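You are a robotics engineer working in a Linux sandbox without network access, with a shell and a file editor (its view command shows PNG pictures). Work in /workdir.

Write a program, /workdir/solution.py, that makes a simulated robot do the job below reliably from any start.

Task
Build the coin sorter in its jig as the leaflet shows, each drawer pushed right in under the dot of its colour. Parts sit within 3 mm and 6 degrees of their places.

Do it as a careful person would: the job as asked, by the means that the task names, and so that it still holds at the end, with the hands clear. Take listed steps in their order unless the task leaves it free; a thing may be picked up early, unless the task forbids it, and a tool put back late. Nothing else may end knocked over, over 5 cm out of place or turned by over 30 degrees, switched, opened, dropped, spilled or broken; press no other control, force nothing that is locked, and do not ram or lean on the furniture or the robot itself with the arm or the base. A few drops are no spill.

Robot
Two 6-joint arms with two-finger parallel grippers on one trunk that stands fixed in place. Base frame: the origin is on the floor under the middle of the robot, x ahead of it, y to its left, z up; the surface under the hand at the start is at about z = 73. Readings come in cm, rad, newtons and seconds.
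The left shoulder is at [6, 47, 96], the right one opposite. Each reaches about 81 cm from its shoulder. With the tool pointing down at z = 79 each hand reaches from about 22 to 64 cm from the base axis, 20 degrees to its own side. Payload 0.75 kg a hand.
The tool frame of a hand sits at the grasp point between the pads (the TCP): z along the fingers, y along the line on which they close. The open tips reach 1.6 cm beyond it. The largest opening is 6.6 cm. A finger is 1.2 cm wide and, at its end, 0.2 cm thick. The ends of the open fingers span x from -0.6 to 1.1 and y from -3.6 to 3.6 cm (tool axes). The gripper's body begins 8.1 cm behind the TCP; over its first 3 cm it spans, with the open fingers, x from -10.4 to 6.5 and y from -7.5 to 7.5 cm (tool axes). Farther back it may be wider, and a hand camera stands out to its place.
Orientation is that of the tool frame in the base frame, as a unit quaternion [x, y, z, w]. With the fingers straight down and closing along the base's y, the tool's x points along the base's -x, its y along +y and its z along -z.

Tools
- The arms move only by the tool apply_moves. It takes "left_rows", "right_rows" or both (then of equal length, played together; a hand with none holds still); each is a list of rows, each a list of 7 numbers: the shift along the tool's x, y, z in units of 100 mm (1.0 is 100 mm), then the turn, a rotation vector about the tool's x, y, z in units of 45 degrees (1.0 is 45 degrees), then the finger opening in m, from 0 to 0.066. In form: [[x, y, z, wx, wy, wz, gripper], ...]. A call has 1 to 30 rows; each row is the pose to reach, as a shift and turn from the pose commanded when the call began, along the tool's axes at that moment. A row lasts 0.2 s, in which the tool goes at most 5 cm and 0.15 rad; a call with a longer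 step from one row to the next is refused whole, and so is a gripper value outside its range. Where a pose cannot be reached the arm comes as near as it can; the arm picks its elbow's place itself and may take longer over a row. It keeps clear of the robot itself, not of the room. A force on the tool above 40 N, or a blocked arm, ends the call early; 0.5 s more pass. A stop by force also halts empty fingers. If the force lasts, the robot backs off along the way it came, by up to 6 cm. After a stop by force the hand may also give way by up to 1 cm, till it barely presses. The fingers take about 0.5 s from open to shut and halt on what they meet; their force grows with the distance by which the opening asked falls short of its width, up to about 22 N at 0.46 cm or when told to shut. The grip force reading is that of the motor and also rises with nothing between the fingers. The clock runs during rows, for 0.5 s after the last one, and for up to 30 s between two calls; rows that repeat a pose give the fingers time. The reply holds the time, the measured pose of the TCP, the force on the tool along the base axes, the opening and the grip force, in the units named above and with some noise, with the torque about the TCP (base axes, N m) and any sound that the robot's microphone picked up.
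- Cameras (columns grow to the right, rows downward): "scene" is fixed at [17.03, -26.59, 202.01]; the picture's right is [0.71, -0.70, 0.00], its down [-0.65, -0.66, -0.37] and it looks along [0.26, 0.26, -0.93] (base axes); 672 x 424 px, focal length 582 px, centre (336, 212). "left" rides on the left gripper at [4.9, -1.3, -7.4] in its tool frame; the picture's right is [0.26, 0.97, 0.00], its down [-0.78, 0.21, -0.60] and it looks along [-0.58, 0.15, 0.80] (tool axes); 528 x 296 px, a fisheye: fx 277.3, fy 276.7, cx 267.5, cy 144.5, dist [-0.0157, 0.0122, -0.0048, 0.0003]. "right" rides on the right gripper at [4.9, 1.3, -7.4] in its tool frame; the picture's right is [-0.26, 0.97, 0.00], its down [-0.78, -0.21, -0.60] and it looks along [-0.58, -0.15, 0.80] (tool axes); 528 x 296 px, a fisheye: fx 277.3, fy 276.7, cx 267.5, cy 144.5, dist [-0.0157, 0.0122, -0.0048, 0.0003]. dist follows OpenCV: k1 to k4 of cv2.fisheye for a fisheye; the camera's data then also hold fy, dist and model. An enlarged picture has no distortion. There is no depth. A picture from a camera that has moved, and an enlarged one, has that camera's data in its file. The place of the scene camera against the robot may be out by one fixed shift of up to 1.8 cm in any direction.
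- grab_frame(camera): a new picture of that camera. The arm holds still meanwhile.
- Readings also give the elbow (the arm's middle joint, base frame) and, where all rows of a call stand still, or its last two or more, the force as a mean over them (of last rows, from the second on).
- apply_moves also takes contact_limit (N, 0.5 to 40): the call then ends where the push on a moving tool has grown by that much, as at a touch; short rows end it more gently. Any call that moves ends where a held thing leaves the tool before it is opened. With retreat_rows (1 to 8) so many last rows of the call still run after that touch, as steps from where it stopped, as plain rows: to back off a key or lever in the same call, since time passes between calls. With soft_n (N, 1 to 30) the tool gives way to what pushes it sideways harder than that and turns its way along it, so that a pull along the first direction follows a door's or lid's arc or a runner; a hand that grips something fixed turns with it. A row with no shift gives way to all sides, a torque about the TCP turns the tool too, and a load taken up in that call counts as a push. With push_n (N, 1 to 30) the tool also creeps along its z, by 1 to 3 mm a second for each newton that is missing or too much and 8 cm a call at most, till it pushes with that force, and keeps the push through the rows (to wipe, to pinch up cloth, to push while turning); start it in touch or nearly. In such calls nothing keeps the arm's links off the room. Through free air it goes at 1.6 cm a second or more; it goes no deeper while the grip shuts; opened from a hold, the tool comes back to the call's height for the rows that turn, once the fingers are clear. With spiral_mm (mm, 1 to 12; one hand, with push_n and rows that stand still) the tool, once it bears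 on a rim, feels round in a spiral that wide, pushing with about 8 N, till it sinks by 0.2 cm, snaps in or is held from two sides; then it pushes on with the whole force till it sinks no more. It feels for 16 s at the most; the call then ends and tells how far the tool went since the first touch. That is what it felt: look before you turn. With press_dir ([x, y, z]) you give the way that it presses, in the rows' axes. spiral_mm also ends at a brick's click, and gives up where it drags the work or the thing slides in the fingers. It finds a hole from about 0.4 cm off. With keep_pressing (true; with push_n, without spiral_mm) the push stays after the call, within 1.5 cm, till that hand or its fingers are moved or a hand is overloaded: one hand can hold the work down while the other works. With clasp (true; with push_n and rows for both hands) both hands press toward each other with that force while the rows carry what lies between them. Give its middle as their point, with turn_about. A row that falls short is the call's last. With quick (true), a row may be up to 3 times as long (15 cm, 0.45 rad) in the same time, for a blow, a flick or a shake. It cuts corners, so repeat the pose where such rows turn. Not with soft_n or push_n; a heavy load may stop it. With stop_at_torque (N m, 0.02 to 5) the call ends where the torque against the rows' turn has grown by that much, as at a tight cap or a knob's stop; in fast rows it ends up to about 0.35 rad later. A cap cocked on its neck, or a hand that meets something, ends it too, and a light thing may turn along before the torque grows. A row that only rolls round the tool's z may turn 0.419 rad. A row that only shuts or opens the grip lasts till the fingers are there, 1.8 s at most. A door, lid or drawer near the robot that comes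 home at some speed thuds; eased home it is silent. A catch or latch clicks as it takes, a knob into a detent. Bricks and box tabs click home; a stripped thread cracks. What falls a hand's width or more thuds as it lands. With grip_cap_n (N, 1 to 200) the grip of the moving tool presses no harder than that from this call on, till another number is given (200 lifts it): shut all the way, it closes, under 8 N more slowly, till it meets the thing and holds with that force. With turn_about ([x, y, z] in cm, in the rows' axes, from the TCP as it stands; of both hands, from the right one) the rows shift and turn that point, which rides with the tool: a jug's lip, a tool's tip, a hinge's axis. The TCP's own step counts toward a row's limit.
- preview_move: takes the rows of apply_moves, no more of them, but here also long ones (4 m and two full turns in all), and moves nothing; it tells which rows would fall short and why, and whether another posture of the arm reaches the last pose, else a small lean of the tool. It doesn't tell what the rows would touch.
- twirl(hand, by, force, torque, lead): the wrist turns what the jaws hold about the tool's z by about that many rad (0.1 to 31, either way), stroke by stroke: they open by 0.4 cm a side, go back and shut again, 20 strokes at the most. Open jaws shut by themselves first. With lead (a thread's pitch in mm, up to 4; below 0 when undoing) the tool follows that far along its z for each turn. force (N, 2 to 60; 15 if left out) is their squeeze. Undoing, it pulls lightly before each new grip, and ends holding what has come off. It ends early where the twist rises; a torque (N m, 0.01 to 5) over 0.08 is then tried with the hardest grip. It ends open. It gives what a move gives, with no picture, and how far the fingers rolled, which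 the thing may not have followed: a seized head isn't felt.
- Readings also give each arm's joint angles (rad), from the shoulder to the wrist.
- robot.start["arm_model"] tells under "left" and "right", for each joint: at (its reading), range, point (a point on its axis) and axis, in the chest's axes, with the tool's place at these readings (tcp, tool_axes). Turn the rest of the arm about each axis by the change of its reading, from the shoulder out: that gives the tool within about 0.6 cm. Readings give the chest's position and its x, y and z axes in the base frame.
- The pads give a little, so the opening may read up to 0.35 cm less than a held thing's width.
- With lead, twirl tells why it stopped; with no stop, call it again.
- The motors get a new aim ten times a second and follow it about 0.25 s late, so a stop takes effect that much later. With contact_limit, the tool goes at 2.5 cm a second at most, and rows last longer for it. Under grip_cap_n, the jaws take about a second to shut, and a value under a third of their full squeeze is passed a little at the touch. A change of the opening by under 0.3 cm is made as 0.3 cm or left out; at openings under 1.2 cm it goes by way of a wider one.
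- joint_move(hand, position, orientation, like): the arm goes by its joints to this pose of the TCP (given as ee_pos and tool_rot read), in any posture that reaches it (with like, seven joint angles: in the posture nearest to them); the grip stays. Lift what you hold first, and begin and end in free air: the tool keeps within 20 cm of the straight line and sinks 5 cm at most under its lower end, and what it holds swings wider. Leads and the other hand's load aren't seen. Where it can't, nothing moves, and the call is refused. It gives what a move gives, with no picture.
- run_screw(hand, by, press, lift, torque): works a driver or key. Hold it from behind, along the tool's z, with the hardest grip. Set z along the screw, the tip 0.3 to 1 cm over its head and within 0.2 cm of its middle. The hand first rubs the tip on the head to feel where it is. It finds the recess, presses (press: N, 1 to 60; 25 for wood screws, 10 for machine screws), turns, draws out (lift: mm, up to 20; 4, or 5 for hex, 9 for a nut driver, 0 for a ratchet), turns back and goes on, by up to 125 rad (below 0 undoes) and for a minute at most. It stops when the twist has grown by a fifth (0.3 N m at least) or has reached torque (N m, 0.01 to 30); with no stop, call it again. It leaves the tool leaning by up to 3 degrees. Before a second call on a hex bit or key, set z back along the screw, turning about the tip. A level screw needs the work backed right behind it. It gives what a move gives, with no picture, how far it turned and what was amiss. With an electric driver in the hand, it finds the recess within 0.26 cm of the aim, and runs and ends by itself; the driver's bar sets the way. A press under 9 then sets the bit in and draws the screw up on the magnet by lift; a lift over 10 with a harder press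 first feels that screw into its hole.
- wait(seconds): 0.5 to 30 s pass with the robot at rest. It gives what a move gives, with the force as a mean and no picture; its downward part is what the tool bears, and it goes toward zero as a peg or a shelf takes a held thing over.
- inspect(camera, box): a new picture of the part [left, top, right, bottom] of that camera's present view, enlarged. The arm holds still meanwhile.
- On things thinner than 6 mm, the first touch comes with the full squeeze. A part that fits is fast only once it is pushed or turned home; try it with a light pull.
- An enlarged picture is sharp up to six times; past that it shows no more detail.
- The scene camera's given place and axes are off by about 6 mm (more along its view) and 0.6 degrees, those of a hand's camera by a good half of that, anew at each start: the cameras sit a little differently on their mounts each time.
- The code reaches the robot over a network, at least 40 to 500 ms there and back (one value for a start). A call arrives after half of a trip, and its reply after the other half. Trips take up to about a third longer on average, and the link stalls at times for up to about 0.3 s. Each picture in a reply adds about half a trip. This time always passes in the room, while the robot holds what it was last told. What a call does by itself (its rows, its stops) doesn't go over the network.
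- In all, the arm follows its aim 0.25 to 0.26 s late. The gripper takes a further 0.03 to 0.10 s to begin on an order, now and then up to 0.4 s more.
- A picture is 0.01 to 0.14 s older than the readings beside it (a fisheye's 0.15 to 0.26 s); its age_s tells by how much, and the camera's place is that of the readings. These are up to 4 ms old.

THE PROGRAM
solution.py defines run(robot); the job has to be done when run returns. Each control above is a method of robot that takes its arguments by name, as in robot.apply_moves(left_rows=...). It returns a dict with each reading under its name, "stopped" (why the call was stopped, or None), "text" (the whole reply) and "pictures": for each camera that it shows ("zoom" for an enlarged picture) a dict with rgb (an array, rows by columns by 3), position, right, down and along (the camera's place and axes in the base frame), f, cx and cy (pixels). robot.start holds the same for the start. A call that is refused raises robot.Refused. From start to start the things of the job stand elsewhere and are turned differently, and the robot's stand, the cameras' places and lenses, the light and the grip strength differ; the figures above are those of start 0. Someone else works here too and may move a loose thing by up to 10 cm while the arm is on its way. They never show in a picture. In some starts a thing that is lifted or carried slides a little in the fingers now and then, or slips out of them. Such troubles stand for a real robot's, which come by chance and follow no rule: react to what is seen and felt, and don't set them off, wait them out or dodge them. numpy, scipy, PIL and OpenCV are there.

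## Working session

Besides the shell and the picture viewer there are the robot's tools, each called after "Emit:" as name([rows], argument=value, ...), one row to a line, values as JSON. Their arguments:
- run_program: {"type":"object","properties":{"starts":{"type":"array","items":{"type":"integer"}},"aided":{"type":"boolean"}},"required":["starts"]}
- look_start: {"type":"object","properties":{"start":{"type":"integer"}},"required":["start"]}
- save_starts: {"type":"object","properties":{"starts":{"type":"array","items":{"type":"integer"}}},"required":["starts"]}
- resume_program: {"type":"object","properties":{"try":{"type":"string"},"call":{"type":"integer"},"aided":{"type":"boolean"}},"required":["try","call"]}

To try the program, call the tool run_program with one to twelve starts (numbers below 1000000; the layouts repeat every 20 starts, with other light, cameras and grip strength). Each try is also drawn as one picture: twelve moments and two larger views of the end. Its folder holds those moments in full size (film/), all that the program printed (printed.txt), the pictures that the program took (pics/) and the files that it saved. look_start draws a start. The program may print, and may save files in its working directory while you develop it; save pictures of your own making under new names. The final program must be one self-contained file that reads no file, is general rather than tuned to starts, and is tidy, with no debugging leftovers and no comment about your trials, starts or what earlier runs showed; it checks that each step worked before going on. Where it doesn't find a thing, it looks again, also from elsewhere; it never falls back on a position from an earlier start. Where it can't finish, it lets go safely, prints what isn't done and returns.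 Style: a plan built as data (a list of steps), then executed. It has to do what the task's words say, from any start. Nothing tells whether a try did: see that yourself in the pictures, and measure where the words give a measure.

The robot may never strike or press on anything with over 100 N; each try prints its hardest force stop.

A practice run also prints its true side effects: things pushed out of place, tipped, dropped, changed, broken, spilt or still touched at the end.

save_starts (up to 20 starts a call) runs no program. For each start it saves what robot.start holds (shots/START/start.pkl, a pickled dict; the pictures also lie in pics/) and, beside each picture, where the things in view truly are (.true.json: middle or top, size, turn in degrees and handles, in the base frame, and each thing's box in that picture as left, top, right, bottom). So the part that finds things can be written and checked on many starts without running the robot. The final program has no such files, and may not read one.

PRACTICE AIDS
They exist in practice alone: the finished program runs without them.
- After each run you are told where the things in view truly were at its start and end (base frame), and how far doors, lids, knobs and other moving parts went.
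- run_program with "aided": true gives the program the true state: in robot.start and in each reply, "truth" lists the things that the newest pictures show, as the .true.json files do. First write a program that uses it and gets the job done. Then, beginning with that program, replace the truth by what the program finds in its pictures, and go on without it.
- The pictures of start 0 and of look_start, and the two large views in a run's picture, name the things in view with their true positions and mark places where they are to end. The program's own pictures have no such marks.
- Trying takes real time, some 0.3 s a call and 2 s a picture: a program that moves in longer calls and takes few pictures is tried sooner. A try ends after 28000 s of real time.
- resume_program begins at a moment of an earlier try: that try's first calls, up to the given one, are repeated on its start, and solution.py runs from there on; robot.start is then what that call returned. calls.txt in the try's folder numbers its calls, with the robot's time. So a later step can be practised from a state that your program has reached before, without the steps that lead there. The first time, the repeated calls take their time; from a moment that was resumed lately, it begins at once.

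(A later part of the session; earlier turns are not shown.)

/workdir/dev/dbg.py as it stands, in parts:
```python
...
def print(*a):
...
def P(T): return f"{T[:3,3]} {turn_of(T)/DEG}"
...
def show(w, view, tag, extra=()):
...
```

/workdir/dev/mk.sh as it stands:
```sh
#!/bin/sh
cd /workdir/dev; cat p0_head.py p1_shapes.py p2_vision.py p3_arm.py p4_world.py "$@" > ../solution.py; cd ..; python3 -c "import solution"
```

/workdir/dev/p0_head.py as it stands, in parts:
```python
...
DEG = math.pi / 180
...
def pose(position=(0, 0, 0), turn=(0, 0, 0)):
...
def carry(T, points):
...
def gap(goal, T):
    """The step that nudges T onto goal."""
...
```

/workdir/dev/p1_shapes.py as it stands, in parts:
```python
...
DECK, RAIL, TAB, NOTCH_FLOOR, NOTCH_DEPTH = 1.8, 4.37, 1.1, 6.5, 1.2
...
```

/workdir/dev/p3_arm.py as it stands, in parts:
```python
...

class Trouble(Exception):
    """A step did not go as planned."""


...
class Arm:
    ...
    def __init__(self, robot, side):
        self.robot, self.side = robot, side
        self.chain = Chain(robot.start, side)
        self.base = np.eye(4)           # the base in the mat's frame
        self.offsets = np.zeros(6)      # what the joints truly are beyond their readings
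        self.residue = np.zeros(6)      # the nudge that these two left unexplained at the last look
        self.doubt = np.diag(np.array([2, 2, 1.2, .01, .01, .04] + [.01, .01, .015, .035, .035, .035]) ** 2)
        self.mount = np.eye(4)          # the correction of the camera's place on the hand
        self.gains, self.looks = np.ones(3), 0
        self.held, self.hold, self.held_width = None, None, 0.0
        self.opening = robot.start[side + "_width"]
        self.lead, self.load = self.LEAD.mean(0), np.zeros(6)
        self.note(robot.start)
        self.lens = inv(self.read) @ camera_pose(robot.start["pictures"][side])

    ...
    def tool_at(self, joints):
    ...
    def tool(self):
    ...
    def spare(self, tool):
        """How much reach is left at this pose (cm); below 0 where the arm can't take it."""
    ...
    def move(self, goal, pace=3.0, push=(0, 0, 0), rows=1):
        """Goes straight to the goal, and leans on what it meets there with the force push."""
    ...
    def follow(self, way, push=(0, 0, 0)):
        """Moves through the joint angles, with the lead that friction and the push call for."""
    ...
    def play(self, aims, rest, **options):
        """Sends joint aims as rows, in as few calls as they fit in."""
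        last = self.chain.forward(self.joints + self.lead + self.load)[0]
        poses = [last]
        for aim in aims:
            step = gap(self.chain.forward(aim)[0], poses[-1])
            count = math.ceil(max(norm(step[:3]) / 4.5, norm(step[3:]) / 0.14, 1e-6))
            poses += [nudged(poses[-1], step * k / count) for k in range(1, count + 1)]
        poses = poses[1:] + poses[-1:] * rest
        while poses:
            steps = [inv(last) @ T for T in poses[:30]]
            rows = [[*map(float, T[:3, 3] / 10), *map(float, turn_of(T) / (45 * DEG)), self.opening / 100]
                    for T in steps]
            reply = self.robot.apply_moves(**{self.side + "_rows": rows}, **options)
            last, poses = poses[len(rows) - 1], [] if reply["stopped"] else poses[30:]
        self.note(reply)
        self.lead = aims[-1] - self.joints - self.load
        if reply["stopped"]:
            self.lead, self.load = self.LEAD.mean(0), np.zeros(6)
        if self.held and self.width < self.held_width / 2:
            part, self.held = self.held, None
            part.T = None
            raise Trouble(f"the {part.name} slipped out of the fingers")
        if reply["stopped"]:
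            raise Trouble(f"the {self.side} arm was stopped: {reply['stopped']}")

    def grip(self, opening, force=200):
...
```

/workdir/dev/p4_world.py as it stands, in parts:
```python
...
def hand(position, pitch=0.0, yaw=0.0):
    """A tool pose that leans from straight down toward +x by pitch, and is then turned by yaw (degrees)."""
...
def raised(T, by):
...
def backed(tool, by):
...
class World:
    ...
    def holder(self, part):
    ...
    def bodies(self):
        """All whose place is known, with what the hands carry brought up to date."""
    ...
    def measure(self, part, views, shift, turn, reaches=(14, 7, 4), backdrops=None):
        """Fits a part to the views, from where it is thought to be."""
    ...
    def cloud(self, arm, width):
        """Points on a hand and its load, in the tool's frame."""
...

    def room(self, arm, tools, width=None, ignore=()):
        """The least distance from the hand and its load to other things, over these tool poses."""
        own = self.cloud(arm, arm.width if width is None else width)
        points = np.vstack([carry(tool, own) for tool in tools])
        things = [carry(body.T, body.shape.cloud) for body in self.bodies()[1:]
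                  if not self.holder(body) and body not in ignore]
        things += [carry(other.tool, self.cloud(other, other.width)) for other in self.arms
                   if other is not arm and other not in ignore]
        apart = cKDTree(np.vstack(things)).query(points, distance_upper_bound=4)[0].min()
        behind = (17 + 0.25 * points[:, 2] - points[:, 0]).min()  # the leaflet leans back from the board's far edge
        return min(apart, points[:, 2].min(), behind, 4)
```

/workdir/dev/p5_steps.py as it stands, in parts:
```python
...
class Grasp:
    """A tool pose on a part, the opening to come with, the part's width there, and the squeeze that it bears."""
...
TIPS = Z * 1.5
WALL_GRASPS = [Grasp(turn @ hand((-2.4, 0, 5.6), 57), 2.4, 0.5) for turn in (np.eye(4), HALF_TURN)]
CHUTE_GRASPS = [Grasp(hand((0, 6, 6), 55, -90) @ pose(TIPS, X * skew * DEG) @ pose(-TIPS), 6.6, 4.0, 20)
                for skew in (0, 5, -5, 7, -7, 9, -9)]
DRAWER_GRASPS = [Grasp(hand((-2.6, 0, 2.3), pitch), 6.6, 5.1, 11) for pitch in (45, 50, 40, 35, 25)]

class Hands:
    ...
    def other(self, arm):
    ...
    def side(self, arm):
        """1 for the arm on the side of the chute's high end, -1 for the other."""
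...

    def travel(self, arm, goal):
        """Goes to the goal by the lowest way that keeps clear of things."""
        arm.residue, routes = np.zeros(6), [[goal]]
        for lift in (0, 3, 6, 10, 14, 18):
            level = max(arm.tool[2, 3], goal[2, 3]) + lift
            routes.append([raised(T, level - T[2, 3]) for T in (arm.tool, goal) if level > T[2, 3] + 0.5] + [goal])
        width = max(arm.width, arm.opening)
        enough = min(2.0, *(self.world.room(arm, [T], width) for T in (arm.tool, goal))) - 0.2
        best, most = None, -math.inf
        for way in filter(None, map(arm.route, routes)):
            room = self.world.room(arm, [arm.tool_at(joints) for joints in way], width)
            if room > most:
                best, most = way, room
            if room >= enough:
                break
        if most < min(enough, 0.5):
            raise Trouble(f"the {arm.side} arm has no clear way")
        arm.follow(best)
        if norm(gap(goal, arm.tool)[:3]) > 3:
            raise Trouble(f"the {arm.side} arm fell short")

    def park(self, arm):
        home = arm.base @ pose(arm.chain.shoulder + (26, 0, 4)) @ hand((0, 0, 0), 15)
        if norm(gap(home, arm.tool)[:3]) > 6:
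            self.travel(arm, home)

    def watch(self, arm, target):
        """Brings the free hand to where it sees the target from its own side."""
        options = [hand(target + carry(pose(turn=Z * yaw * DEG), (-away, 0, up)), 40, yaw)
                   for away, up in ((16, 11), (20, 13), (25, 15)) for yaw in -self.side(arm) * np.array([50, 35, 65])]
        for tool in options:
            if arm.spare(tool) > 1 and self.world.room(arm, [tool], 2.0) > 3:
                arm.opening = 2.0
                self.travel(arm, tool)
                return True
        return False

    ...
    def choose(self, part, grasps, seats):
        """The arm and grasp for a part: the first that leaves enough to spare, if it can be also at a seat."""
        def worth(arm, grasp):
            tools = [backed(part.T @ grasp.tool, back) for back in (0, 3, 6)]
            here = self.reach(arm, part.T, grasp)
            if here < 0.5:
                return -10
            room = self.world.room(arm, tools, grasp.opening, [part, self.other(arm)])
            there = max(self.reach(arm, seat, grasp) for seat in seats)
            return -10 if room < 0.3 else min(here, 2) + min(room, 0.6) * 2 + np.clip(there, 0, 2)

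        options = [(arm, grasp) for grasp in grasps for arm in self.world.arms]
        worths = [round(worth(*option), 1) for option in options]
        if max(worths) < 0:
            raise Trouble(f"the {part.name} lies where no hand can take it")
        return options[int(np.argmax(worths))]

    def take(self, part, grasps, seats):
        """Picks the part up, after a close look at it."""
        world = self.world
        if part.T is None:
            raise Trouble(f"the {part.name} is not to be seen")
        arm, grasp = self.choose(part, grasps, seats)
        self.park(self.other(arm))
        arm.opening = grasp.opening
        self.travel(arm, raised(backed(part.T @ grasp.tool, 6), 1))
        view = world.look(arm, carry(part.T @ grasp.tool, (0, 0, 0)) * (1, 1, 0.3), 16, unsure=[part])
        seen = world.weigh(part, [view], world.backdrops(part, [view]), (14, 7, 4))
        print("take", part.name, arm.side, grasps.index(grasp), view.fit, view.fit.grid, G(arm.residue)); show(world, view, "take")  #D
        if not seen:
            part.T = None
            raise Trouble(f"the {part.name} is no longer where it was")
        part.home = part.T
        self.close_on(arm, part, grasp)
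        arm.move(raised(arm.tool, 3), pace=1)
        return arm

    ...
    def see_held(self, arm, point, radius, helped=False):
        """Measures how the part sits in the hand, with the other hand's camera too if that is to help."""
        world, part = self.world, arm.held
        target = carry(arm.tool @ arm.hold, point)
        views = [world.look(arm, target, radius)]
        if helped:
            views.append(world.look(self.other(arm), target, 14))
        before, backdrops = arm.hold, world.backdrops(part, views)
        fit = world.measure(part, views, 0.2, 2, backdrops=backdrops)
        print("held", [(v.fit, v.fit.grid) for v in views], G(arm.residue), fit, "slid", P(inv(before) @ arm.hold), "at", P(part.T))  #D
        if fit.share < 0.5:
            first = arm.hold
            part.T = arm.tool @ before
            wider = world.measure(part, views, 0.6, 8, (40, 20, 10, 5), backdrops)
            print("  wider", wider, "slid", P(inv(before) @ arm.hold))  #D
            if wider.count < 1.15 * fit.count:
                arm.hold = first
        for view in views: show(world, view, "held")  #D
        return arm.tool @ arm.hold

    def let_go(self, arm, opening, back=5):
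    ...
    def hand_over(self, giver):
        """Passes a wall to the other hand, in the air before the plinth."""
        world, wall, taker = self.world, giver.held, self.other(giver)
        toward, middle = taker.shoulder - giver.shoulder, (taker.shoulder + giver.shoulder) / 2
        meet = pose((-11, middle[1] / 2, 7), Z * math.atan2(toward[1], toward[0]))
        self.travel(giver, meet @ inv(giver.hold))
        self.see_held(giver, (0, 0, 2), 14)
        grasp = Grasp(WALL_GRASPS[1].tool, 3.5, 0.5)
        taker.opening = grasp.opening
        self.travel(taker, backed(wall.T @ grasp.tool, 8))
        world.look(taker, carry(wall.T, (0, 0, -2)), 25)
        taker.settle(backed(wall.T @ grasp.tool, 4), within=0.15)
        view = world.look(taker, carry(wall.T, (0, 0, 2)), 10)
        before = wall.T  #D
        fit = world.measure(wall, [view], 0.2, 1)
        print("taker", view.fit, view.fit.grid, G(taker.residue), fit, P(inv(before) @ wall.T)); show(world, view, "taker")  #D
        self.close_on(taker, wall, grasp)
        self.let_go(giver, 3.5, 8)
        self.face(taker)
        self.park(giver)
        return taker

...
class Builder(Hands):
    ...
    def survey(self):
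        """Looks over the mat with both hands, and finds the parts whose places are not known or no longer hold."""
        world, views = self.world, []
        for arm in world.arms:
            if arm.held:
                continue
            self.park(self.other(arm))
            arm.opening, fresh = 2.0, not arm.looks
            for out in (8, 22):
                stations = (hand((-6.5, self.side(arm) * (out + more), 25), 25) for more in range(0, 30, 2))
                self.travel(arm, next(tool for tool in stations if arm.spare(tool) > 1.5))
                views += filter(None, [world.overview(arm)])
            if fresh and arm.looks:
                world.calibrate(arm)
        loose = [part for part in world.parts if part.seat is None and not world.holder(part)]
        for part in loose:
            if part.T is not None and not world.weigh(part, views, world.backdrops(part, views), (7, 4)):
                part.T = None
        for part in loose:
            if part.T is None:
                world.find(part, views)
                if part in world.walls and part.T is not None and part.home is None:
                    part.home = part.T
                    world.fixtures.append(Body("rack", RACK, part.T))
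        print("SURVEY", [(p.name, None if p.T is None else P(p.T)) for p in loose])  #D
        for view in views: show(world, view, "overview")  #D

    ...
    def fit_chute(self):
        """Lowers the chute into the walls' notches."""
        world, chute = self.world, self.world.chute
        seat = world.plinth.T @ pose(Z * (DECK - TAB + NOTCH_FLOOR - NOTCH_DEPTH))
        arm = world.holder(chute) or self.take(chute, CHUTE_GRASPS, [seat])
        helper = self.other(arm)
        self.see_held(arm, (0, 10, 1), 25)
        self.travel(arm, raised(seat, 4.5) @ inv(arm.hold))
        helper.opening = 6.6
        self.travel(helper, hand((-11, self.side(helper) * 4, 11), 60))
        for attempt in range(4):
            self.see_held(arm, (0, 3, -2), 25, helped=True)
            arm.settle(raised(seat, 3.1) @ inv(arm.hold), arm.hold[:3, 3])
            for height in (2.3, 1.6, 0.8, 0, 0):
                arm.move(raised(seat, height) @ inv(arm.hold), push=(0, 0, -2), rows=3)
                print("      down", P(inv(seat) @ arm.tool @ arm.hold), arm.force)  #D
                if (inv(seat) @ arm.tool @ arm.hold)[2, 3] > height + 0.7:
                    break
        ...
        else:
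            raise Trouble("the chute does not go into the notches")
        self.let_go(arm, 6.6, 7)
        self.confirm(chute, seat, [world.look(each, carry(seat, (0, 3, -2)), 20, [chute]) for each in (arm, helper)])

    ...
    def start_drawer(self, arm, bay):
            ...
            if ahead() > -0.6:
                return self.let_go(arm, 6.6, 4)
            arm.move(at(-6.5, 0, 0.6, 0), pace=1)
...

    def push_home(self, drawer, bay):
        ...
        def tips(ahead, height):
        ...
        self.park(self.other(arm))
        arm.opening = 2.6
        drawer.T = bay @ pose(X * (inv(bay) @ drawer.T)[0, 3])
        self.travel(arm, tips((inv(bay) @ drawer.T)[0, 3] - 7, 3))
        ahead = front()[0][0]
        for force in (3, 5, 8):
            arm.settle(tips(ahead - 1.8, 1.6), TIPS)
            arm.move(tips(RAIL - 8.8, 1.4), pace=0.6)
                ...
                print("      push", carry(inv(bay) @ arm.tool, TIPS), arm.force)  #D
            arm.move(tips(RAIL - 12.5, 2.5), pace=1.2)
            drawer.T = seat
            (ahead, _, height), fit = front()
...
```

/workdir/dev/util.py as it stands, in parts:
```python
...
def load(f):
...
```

Emit:
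resume_program(try="017_start15", call=166, aided=true)

```text
start 15: the program ran to its end; ended at 369 s after 20 calls; force stops 0; side effects: sorter chute is still touched; picture: runs/019_start15/film.png
truly, at the start (base frame, cm): sorter wall middle [52.0, 6.0, 78.9], turned -90.0 degrees; sorter wall middle [52.0, 10.2, 78.9], turned -90.0 degrees; sorter wall middle [52.0, 14.4, 78.9], turned -90.0 degrees; sorter wall middle [52.0, 18.6, 78.9], turned -90.0 degrees; coin chute middle [65.0, 8.5, 79.8], turned -90.0 degrees; white coin drawer middle [45.9, -36.5, 76.8], turned -90.0 degrees; yellow coin drawer middle [58.9, -32.0, 76.8], turned -90.0 degrees; red coin drawer middle [45.9, -27.5, 76.8], turned -90.0 degrees; sorter plinth middle [53.0, -10.0, 76.5], turned -90.0 degrees; sorter board middle [54.0, -10.0, 74.7], turned -90.0 degrees
truly, at the end (base frame, cm): sorter wall middle [53.0, -18.6, 79.6], turned 91.0 degrees; sorter wall middle [53.0, -12.8, 79.6], turned 90.0 degrees; sorter wall middle [53.0, -7.1, 79.6], turned 91.0 degrees; sorter wall middle [52.9, -1.2, 79.6], turned -90.0 degrees; coin chute middle [65.9, 9.3, 96.6], turned -80.0 degrees; white coin drawer middle [45.9, -36.5, 76.8], turned -90.0 degrees; yellow coin drawer middle [58.9, -32.0, 76.8], turned -90.0 degrees; red coin drawer middle [45.9, -27.5, 76.8], turned -90.0 degrees; sorter leaflet middle [80.5, -10.0, 86.3], turned -90.0 degrees; sorter plinth middle [53.0, -9.9, 76.5], turned -90.0 degrees; sorter board middle [54.0, -10.0, 74.7], turned -90.0 degrees
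first 359.4 [64.52, 14.71, 82.79] [11.1, -3.1, -5.5] 3.91 [([65.2, 8.8, 82.0], -87.0, 1, [77.1, 87.0])]
still 362.1 [64.54, 14.74, 82.9] [6.6, -3.2, -3.9] 3.91 [([65.2, 8.8, 82.1], -87.0, 1, [77.2, 87.1])]
0 362.9 [64.51, 14.75, 84.51] [6.0, -1.8, -4.9] 3.96 [([65.3, 8.8, 83.4], -85.0, 4, [77.9, 89.0])]
1 364.3 [64.49, 14.76, 86.66] [10.2, -3.2, -4.0] 3.84 [([65.8, 9.1, 84.3], -80.0, 13, [77.2, 91.3])]
2 365.1 [64.43, 14.88, 88.24] [-1.0, 0.4, -4.9] 3.84 [([65.7, 9.2, 85.9], -80.0, 13, [78.8, 92.9])]
3 365.9 [64.48, 14.89, 90.3] [-1.0, 0.2, -4.4] 3.84 [([65.7, 9.2, 87.9], -80.0, 13, [80.9, 95.0])]
4 366.8 [64.56, 14.9, 92.41] [-0.9, 0.7, -4.9] 3.84 [([65.7, 9.2, 90.1], -80.0, 13, [83.1, 97.1])]
5 367.6 [64.62, 14.99, 94.27] [-0.4, 0.1, -4.7] 3.84 [([65.7, 9.3, 92.0], -80.0, 13, [85.0, 99.0])]
6 368.5 [64.76, 14.99, 96.24] [0.4, -0.5, -4.4] 3.84 [([65.8, 9.3, 94.0], -80.0, 13, [87.0, 101.0])]
7 369.3 [64.9, 15.03, 98.88] [11.1, -2.7, -1.4] 3.84 [([65.9, 9.3, 96.6], -80.0, 13, [89.6, 103.6])]
```

```bash
cd /workdir/runs; for r in 017_start15 015_start15; do echo == $r; grep -E 'held|wider|grip|taker|RESULT' $r/debug.txt | sed -E 's/held \[.*\)\] \[[^]]*\] \[[^]]*\]/held/' | cut -c1-170 | head -48; done; cd ..; python3 - <<'E'
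import pickle
start,log=pickle.load(open('/workdir/runs/019_start15/log.pkl','rb'))
for n,kw,o in log:
    if n=='apply_moves': print(o['time'],o['left_width'],o['left_gripper_force'],o['left_moment'])
E
```

```text
== 017_start15
 19 grip 0.37 [-0.03 -0.12  0.12] [ 0.11 -0.19  0.08]
 23 held 53 points, 82% slid [-0.22 -0.08 -0.  ] [-0.31  0.51  0.36] at [-11.04   5.14   7.92] [  0.59  -0.22 -90.06] [v8]
 27 taker 641 points, 93% 240 points, 86% [-0.04  0.17  0.03] [-0.36  0.03 -0.31] 82 points, 86% [-0.32 -0.11 -0.26] [-0.14 -0.17 -0.26] [v9]
 32 grip 0.41 [-0.27 -0.15  0.  ] [ 0.12 -0.09 -0.22]
 39 held 77 points, 86% slid [ 0.2  -0.12 -0.18] [-0.15  0.07 -0.09] at [-0.5  -9.72  4.09] [-0.25  0.06 -0.89] [v10]
 41 held 76 points, 88% slid [-0.05  0.01  0.04] [ 0.06  0.18 -0.22] at [-1.09 -8.37  2.58] [15.69  0.44 -0.06] [v11]
 48 held 57 points, 73% slid [0.18 0.12 0.02] [ 1.61 -0.17  0.47] at [-0.88 -8.73  0.74] [1.55 0.38 0.15] [v12]
 48 RESULT wall right 0 [ 0.12 -0.03  0.04] [1.55 0.38 0.15]
 58 grip 0.39 [-0.05 -0.15  0.06] [-0.05  0.06  0.28]
 62 held 50 points, 78% slid [-0.11 -0.06 -0.03] [0.17 1.03 0.33] at [-11.06   5.09   7.71] [  1.67   0.54 -89.69] [v15]
 68 taker 651 points, 94% 237 points, 85% [-0.12  0.26  0.06] [-0.23 -0.25 -0.17] 80 points, 82% [-0.21 -0.13 -0.32] [-0.25 -0.95 -0.14] [v16]
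 72 grip 0.41 [ 0.03 -0.04  0.03] [0.09 0.2  0.16]
 79 held 52 points, 68% slid [ 0.1   0.03 -0.2 ] [ 0.24  0.2  -0.47] at [-0.68 -2.89  4.03] [ 1.04  0.27 -0.3 ] [v17]
 81 held 63 points, 80% slid [-0.   -0.01 -0.01] [-0.06  0.35  0.19] at [-1.17 -2.69  2.21] [15.33  1.12 -0.14] [v18]
 89 held 51 points, 73% slid [0.07 0.09 0.08] [ 0.75 -1.24  0.21] at [-0.95 -2.94  0.88] [ 1.23 -0.69  0.14] [v19]
 89 RESULT wall right 0 [ 0.05 -0.04  0.18] [ 1.23 -0.69  0.14]
 99 grip 0.37 [-0.02 -0.04  0.04] [-0.08  0.04  0.13]
103 held 43 points, 70% slid [-0.14  0.04  0.08] [0.16 0.51 0.33] at [-10.81   4.97   7.54] [  1.04  -0.16 -89.3 ] [v22]
107 taker 660 points, 92% 256 points, 88% [-0.11  0.19  0.01] [-0.1  -0.24 -0.16] 86 points, 85% [-0.35 -0.11 -0.27] [-0.49 -0.18  0.02] [v23]
111 grip 0.41 [-0.35 -0.11 -0.15] [ 0.2  -0.2  -0.04]
118 held 61 points, 73% slid [-0.16 -0.07 -0.32] [-0.05  2.28 -0.34] at [-0.99  2.64  3.83] [ 0.4   2.36 -0.05] [v24]
120 held 74 points, 82% slid [-0.05  0.01 -0.07] [-0.04  0.99  0.13] at [-1.05  3.06  2.21] [15.36  1.23  0.03] [v25]
128 held 55 points, 73% slid [-0.05  0.09  0.06] [ 0.56 -0.98  0.26] at [-1.    2.86  0.74] [ 0.59 -0.69  0.43] [v26]
128 RESULT wall right 0 [-0.   -0.04  0.04] [ 0.59 -0.69  0.43]
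138 grip 0.37 [-0.08 -0.15  0.06] [ 0.02 -0.21  0.07]
141 held 38 points, 64% slid [-0.28 -0.12 -0.28] [-0.04  5.52  0.03] at [-1.22  9.02  3.8 ] [0.24 5.25 0.16] [v29]
143 held 49 points, 77% slid [-0.13  0.02 -0.07] [-0.25  1.2   0.26] at [-1.03  8.46  2.17] [-15.53   1.99   0.04] [v30]
152 held 33 points, 62% slid [ 0.06 -0.13  0.04] [-1.38  0.76 -0.18] at [-0.82  8.76  0.76] [-1.71  1.21  0.12] [v31]
152 RESULT wall left 0 [0.18 0.06 0.06] [-1.71  1.21  0.12]
164 grip 3.96 [ 0.22  0.04 -0.04] [-0.34  0.17 -0.18]
166 held 153 points, 74% slid [0.41 0.03 0.06] [-0.04 -1.74  3.11] at [11.4  18.71  2.29] [ 0.4  -1.41  3.38] [v34]
170 held 14 points, 10% slid [0.04 0.1  0.06] [ 0.87  1.18 -0.23] at [ 0.66  2.64 14.44] [ 0.94 -1.56  0.85]
170   wider 35 points, 23% slid [-1.47  1.07 -0.87] [ 9.11 -3.49 -6.77] [v35]
174 held 12 points, 3% slid [-0.12  0.4   0.09] [ 1.02 -0.52  1.64] at [-2.34 -0.12 11.28] [0.66 0.82 1.08]
174   wider 24 points, 7% slid [-0.12  0.71  0.59] [-1.87 -3.82  4.05] [v36] [v37]
182 held 51 points, 13% slid [ 0.07  0.38 -0.45] [-0.69 -5.34 -2.37] at [-0.65  0.26  8.71] [-1.73 -5.88 -1.85]
182   wider 70 points, 21% slid [ 1.45  0.33 -0.31] [ -0.32 -10.3    3.61] [v38] [v39]
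182 RESULT chute 0 [1.73 0.22 2.85] [ -1.36 -10.78   4.18]
185 held 57 points, 20% slid [-0.11 -0.09  0.18] [-2.11 -1.04 -0.75] at [0.46 0.32 8.58] [ -2.26 -11.6    3.21]
185   wider 69 points, 21% slid [ 1.81 -0.07 -0.01] [-4.07 -2.25 10.82] [v40] [v41]
189 held 35 points, 39% slid [-0.06  0.01  0.1 ] [1.19 2.14 1.21] at [0.75 1.32 9.55] [-3.09 -9.62 13.86]
189   wider 42 points, 41% slid [-0.06 -1.1   1.47] [-12.82  -5.01  -2.22] [v42]
193 held 54 points, 43% slid [0.03 0.02 0.11] [-0.58 -0.57 -0.3 ] at [ 0.27  1.94 14.11] [-16.44 -18.94   8.77]
193   wider 63 points, 47% slid [ 1.48  0.48 -0.66] [1.65 0.57 9.71] [v43]
== 015_start15
 19 grip 0.37 [-0.03 -0.07  0.07] [-0.05 -0.11 -0.23]
 23 held 49 points, 72% slid [-0.07 -0.04 -0.02] [-0.2   1.13  0.57] at [-11.06   5.02   8.03] [  1.23   0.18 -89.88] [v8]
 27 taker 652 points, 94% 236 points, 87% [-0.04  0.15  0.08] [-0.35  0.04 -0.32] 79 points, 82% [-0.34 -0.11 -0.2 ] [-0.46  0.1  -0.18] [v9]
 31 grip 0.41 [-0.37 -0.03 -0.07] [ 0.09 -0.1  -0.21]
 38 held 69 points, 79% slid [ 0.06  0.02 -0.18] [-0.09  1.4  -0.28] at [-0.56 -9.36  4.06] [-0.04  1.47 -0.53] [v10]
 40 held 66 points, 80% slid [0.01 0.04 0.02] [ 0.02 -0.38 -0.04] at [-0.93 -8.59  2.7 ] [15.63  0.03 -0.2 ] [v11]
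 48 held 62 points, 78% slid [0.06 0.09 0.08] [ 1.39 -0.73  0.43] at [-0.96 -8.73  0.86] [ 1.47 -0.05 -0.14] [v12]
 48 RESULT wall right 0 [ 0.04 -0.03  0.16] [ 1.47 -0.05 -0.14]
 58 grip 0.39 [-0.15 -0.    0.11] [-0.37  0.17  0.08]
 62 held 44 points, 76% slid [-0.01  0.12 -0.03] [0.18 0.72 0.84] at [-10.82   4.94   7.75] [  0.73  -0.1  -89.22] [v15]
 67 taker 664 points, 94% 244 points, 88% [-0.1   0.23  0.05] [-0.28 -0.24 -0.23] 86 points, 85% [-0.33 -0.05 -0.34] [-0.12  0.1   0.06] [v16]
 71 grip 0.41 [-0.41 -0.07 -0.2 ] [ 0.28 -0.22 -0.57]
 78 held 61 points, 73% slid [-0.   -0.07 -0.15] [-0.54  0.36 -0.2 ] at [-0.73 -3.    4.15] [-0.09 -0.01 -0.01] [v17]
 80 held 66 points, 76% slid [-0.1   0.04 -0.01] [-0.1  -0.22  0.  ] at [-1.22 -2.66  2.23] [15.66  0.59 -0.48] [v18]
 88 held 56 points, 76% slid [0.06 0.1  0.05] [ 1.15 -0.94 -0.07] at [-1.04 -2.92  0.74] [ 1.41 -0.51  0.48] [v19]
 88 RESULT wall right 0 [-0.04 -0.02  0.04] [ 1.41 -0.51  0.48]
 98 grip 0.37 [-0.1  -0.05  0.07] [-0.07 -0.3  -0.  ]
102 held 50 points, 76% slid [-0.15  0.01 -0.1 ] [-0.05  2.21  0.44] at [-10.97   5.16   7.5 ] [  2.22   1.05 -89.31] [v22]
106 taker 647 points, 94% 242 points, 86% [-0.11  0.2   0.06] [-0.21 -0.29 -0.09] 80 points, 83% [-0.   -0.18 -0.25] [-0.19  0.57 -0.29] [v23]
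109 grip 0.41 [-0.39 -0.11 -0.05] [ 0.2  -0.24 -0.5 ]
116 held 46 points, 57% slid [ 0.05 -0.02 -0.1 ] [-0.35  0.02 -0.36] at [-0.6   2.46  4.06] [-0.03  0.02 -0.86] [v24]
118 held 68 points, 86% slid [-0.13 -0.05  0.13] [-0.25 -0.16 -0.14] at [-1.31  3.34  2.25] [15.37  0.19 -0.23] [v25]
124 held 62 points, 76% slid [ 0.47  0.03 -0.13] [ 0.52 -1.71  0.21] at [-0.68  2.93  1.76] [ 1.06 -1.95  0.56] [v26]
124 RESULT wall right 0 [0.32 0.03 1.06] [ 1.06 -1.95  0.56]
129 held 139 points, 82% slid [-0.03 -0.02  0.01] [-0.32 -0.72  0.05] at [-1.09  3.09  2.71] [14.98 -0.7  -0.43] [v27] [v28]
139 held 112 points, 82% slid [ 0.12  0.12 -0.06] [ 1.05 -0.44  0.06] at [-1.05  2.89  0.72] [2.   0.14 0.31] [v29] [v30]
139 RESULT wall right 1 [-0.05 -0.01  0.02] [2.   0.14 0.31]
150 grip 0.37 [-0.02 -0.1   0.11] [ 0.08  0.1  -0.18]
153 held 38 points, 70% slid [ 0.09 -0.11 -0.03] [-0.7   0.91  0.15] at [-0.77  8.94  4.31] [-0.77  0.82  0.31] [v33]
155 held 51 points, 89% slid [-0.02  0.05  0.  ] [-0.06  0.18  0.26] at [-1.1   8.47  2.12] [-15.31   0.59   0.16] [v34]
164 held 38 points, 72% slid [ 0.   -0.08 -0.02] [-0.63 -0.16 -0.01] at [-0.84  8.78  0.67] [-0.73 -0.08  0.34] [v35]
164 RESULT wall left 0 [ 0.16  0.08 -0.03] [-0.73 -0.08  0.34]
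175 grip 3.88 [-0.26  0.29 -0.09] [-0.41 -0.02  0.41]
177 held 149 points, 70% slid [ 0.87 -0.21  0.23] [-0.6  -2.53  3.69] at [11.84 18.35  2.09] [-0.24 -2.69  3.99] [v38]
181 held 359 points, 89% slid [-0.05  0.06  0.23] [-0.46 -0.01  0.34] at [-1.06  0.08 10.48] [0.73 0.23 0.16] [v39] [v40]
190 held 279 points, 89% slid [-0.05 -0.02 -0.08] [ 0.38  0.58 -0.09] at [-1.06 -0.15  6.06] [-0.39  0.66 -0.01] [v41] [v42]
190 RESULT chute 0 [-0.06 -0.15  0.06] [-0.39  0.66 -0.01]
205 grip 3.98 [ 0.06  0.14 -0.06] [ 0.06 -0.15 -0.34]
359.4 3.91 31.8 [-0.02, -0.14, 0.18]
362.1 3.91 31.2 [0.02, -0.1, 0.2]
362.9 3.96 1.0 [-0.02, -0.13, 0.2]
364.3 3.84 32.8 [-0.01, -0.04, 0.06]
365.1 3.84 32.1 [-0.05, -0.1, 0.16]
365.9 3.84 32.4 [-0.05, -0.12, 0.2]
366.8 3.84 32.5 [-0.02, -0.13, 0.14]
367.6 3.84 32.4 [-0.1, -0.1, 0.19]
368.5 3.84 32.6 [-0.14, -0.15, 0.15]
369.3 3.84 32.7 [-0.11, -0.13, 0.13]
```

```bash
cd /workdir/dev; python3 - <<'E'
s=open('p3_arm.py').read()
s=s.replace('self.opening = robot.start[side + "_width"]','self.opening = min(robot.start[side + "_width"], WIDEST)')
s=s.replace('self.opening / 100]','round(self.opening / 100, 4)]')
s=s.replace('''class Trouble(Exception):''','''WIDEST = 6.6


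class Trouble(Exception):''')
open('p3_arm.py','w').write(s)

s=open('p4_world.py').read()
a=s.index('    def room(self')
s=s[:a]+'''    def room(self, arm, tools, width=None, ignore=()):
        """For each tool pose, the distance from the hand and its load to other things (6 at most)."""
        own = self.cloud(arm, arm.width if width is None else width)
        points = np.array([carry(tool, own) for tool in tools])
        things = [carry(body.T, body.shape.cloud) for body in self.bodies()[1:]
                  if not self.holder(body) and body not in ignore]
        things += [carry(other.tool, self.cloud(other, other.width)) for other in self.arms
                   if other is not arm and other not in ignore]
        apart = cKDTree(np.vstack(things)).query(points, distance_upper_bound=6)[0]
        behind = 17 + 0.25 * points[..., 2] - points[..., 0]  # the leaflet leans back from the board's far edge
        return np.min([apart, points[..., 2], behind], (0, 2)).clip(max=6)
'''
open('p4_world.py','w').write(s)

s=open('p5_steps.py').read()
a=s.index('    def travel(self'); b=s.index('    def park(self')
s=s[:a]+'''    def travel(self, arm, goal, opening=None):
        """Goes to the goal by a short way that keeps well clear of things, and sets the opening there."""
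        arm.residue, routes = np.zeros(6), [[goal]]
        for lift in (0, 3, 6, 10, 14, 18):
            level = max(arm.tool[2, 3], goal[2, 3]) + lift
            routes.append([raised(T, level - T[2, 3]) for T in (arm.tool, goal) if level > T[2, 3] + 0.5] + [goal])
        needed = min(0.5, self.world.room(arm, [arm.tool, goal]).min() - 0.2)
        best, least = None, math.inf
        for way in filter(None, map(arm.route, routes)):
            tools = np.array([arm.tool] + [arm.tool_at(joints) for joints in way])
            room = self.world.room(arm, tools[1:])
            cost = norm(np.diff(tools[:, :3, 3], axis=0), axis=1) @ (0.01 + (room.clip(0) + 0.1) ** -3)
            if room.min() >= needed and cost < least:
                best, least = way, cost
        if best is None:
            raise Trouble(f"the {arm.side} arm has no clear way")
        arm.follow(best)
        if norm(gap(goal, arm.tool)[:3]) > 3:
            raise Trouble(f"the {arm.side} arm fell short")
        if opening not in (None, arm.opening):
            arm.grip(opening)

'''+s[b:]
s=s.replace('''self.world.room(arm, [tool], 2.0) > 3:
                arm.opening = 2.0
                self.travel(arm, tool)''','''self.world.room(arm, [tool], WIDEST)[0] > 3:
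                self.travel(arm, tool, WIDEST)''')
s=s.replace("[part, self.other(arm)])","[part, self.other(arm)]).min()")
s=s.replace('''        arm.opening = grasp.opening
        self.travel(arm, raised(backed(part.T @ grasp.tool, 6), 1))''','''        self.travel(arm, raised(backed(part.T @ grasp.tool, 6), 1), grasp.opening)''')
s=s.replace('''        taker.opening = grasp.opening
        self.travel(taker, backed(wall.T @ grasp.tool, 8))''','''        self.travel(taker, backed(wall.T @ grasp.tool, 8), grasp.opening)''')
s=s.replace("arm.opening, fresh = 2.0, not arm.looks","fresh = not arm.looks")
s=s.replace("if arm.spare(tool) > 1.5))","if arm.spare(tool) > 1.5), 2.0)")
s=s.replace('''        helper.opening = 6.6
        self.travel(helper, hand((-11, self.side(helper) * 4, 11), 60))
''','''        self.travel(helper, hand((-11, self.side(helper) * 4, 11), 60), WIDEST)
        self.see_held(arm, (0, 3, -2), 25, helped=True)
        arm.move(raised(seat, 4.2) @ inv(arm.hold), pace=1.2)
''')
s=s.replace("self.travel(arm, raised(seat, 4.5) @ inv(arm.hold))","self.travel(arm, raised(seat, 8) @ inv(arm.hold))")
s=s.replace('''        self.see_held(arm, (0, 10, 1), 25)
''','''        arm.move(raised(arm.tool, 5), pace=1.5)
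        self.see_held(arm, (0, 10, 1), 25)
''')
s=s.replace("return self.let_go(arm, 6.6, 4)","return self.let_go(arm, WIDEST, 6)")
s=s.replace('''        arm.opening = 2.6
''','')
s=s.replace("self.travel(arm, tips((inv(bay) @ drawer.T)[0, 3] - 7, 3))","self.travel(arm, tips((inv(bay) @ drawer.T)[0, 3] - 8, 4.5), 2.8)")
s=s.replace('''            arm.move(tips(RAIL - 12.5, 2.5), pace=1.2)
''','''            arm.move(tips(RAIL - 10.5, 1.6), pace=0.6)
            self.travel(arm, bay @ hand((-8, 0, 6), 18))
''')
s=s.replace('''        for force in (3, 5, 8):
''','''        for force in (2, 3, 4):
            self.travel(arm, tips(ahead - 3, 2.5))
''')
# wide search for the hold
a=s.index('        if fit.share < 0.5:\n            first = arm.hold'); b=s.index('        for view in views: show(world, view, "held")')
s=s[:a]+'''        if fit.share < 0.6:
            options = [(fit.count, arm.hold)]
            for pivot in np.arange(-40, 41, 8) * DEG:
                part.T = arm.tool @ pose(turn=Y * pivot) @ before
                wider = world.measure(part, views, 0.6, 6, (40, 20, 10, 5), backdrops)
                print("  wider", round(pivot / DEG), wider, "slid", P(inv(before) @ arm.hold))  #D
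                options.append((wider.count / 1.15, arm.hold))
            arm.hold = max(options, key=lambda option: option[0])[1]
'''+s[b:]
s=s.replace('''CHUTE_GRASPS = [Grasp(hand((0, 6, 6), 55, -90)''','''CHUTE_GRASPS = [Grasp(hand((0, 5, 5.8), 60, -90)''')
s=s.replace("pose(-TIPS), 6.6, 4.0, 20)","pose(-TIPS), WIDEST, 4.0, 25)")
s=s.replace("pitch), 6.6, 5.1, 11)","pitch), WIDEST, 5.1, 11)").replace("self.let_go(arm, 6.6, 7)","self.let_go(arm, WIDEST, 7)")
open('p5_steps.py','w').write(s)
s=open('dbg.py').read()
s=s.replace('''            return o
''','''            for side in ('left', 'right'):
                rows = kw.get(side + '_rows')
                if rows and rows[-1][6] == 0 and o[side + '_gripper_force'] < 4: print('!! DIP', side, o[side + '_gripper_force'], o[side + '_width'])
            return o
''')
open('dbg.py','w').write(s)
E
grep -n "opening" p5_steps.py; ./mk.sh p5_steps.py dbg.py
```

```text
6:    """A tool pose on a part, the opening to come with, the part's width there, and the squeeze that it bears."""
8:    def __init__(self, tool, opening, size, force=200):
9:        self.tool, self.opening, self.size, self.force = tool, opening, size, force
32:    def travel(self, arm, goal, opening=None):
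33:        """Goes to the goal by a short way that keeps well clear of things, and sets the opening there."""
51:        if opening not in (None, arm.opening):
52:            arm.grip(opening)
80:            room = self.world.room(arm, tools, grasp.opening, [part, self.other(arm)]).min()
97:        self.travel(arm, raised(backed(part.T @ grasp.tool, 6), 1), grasp.opening)
117:            arm.grip(grasp.opening)
143:    def let_go(self, arm, opening, back=5):
147:        arm.grip(opening)
158:        self.travel(taker, backed(wall.T @ grasp.tool, 8), grasp.opening)
407:                arm.grip(max(arm.opening, 2.0))
```

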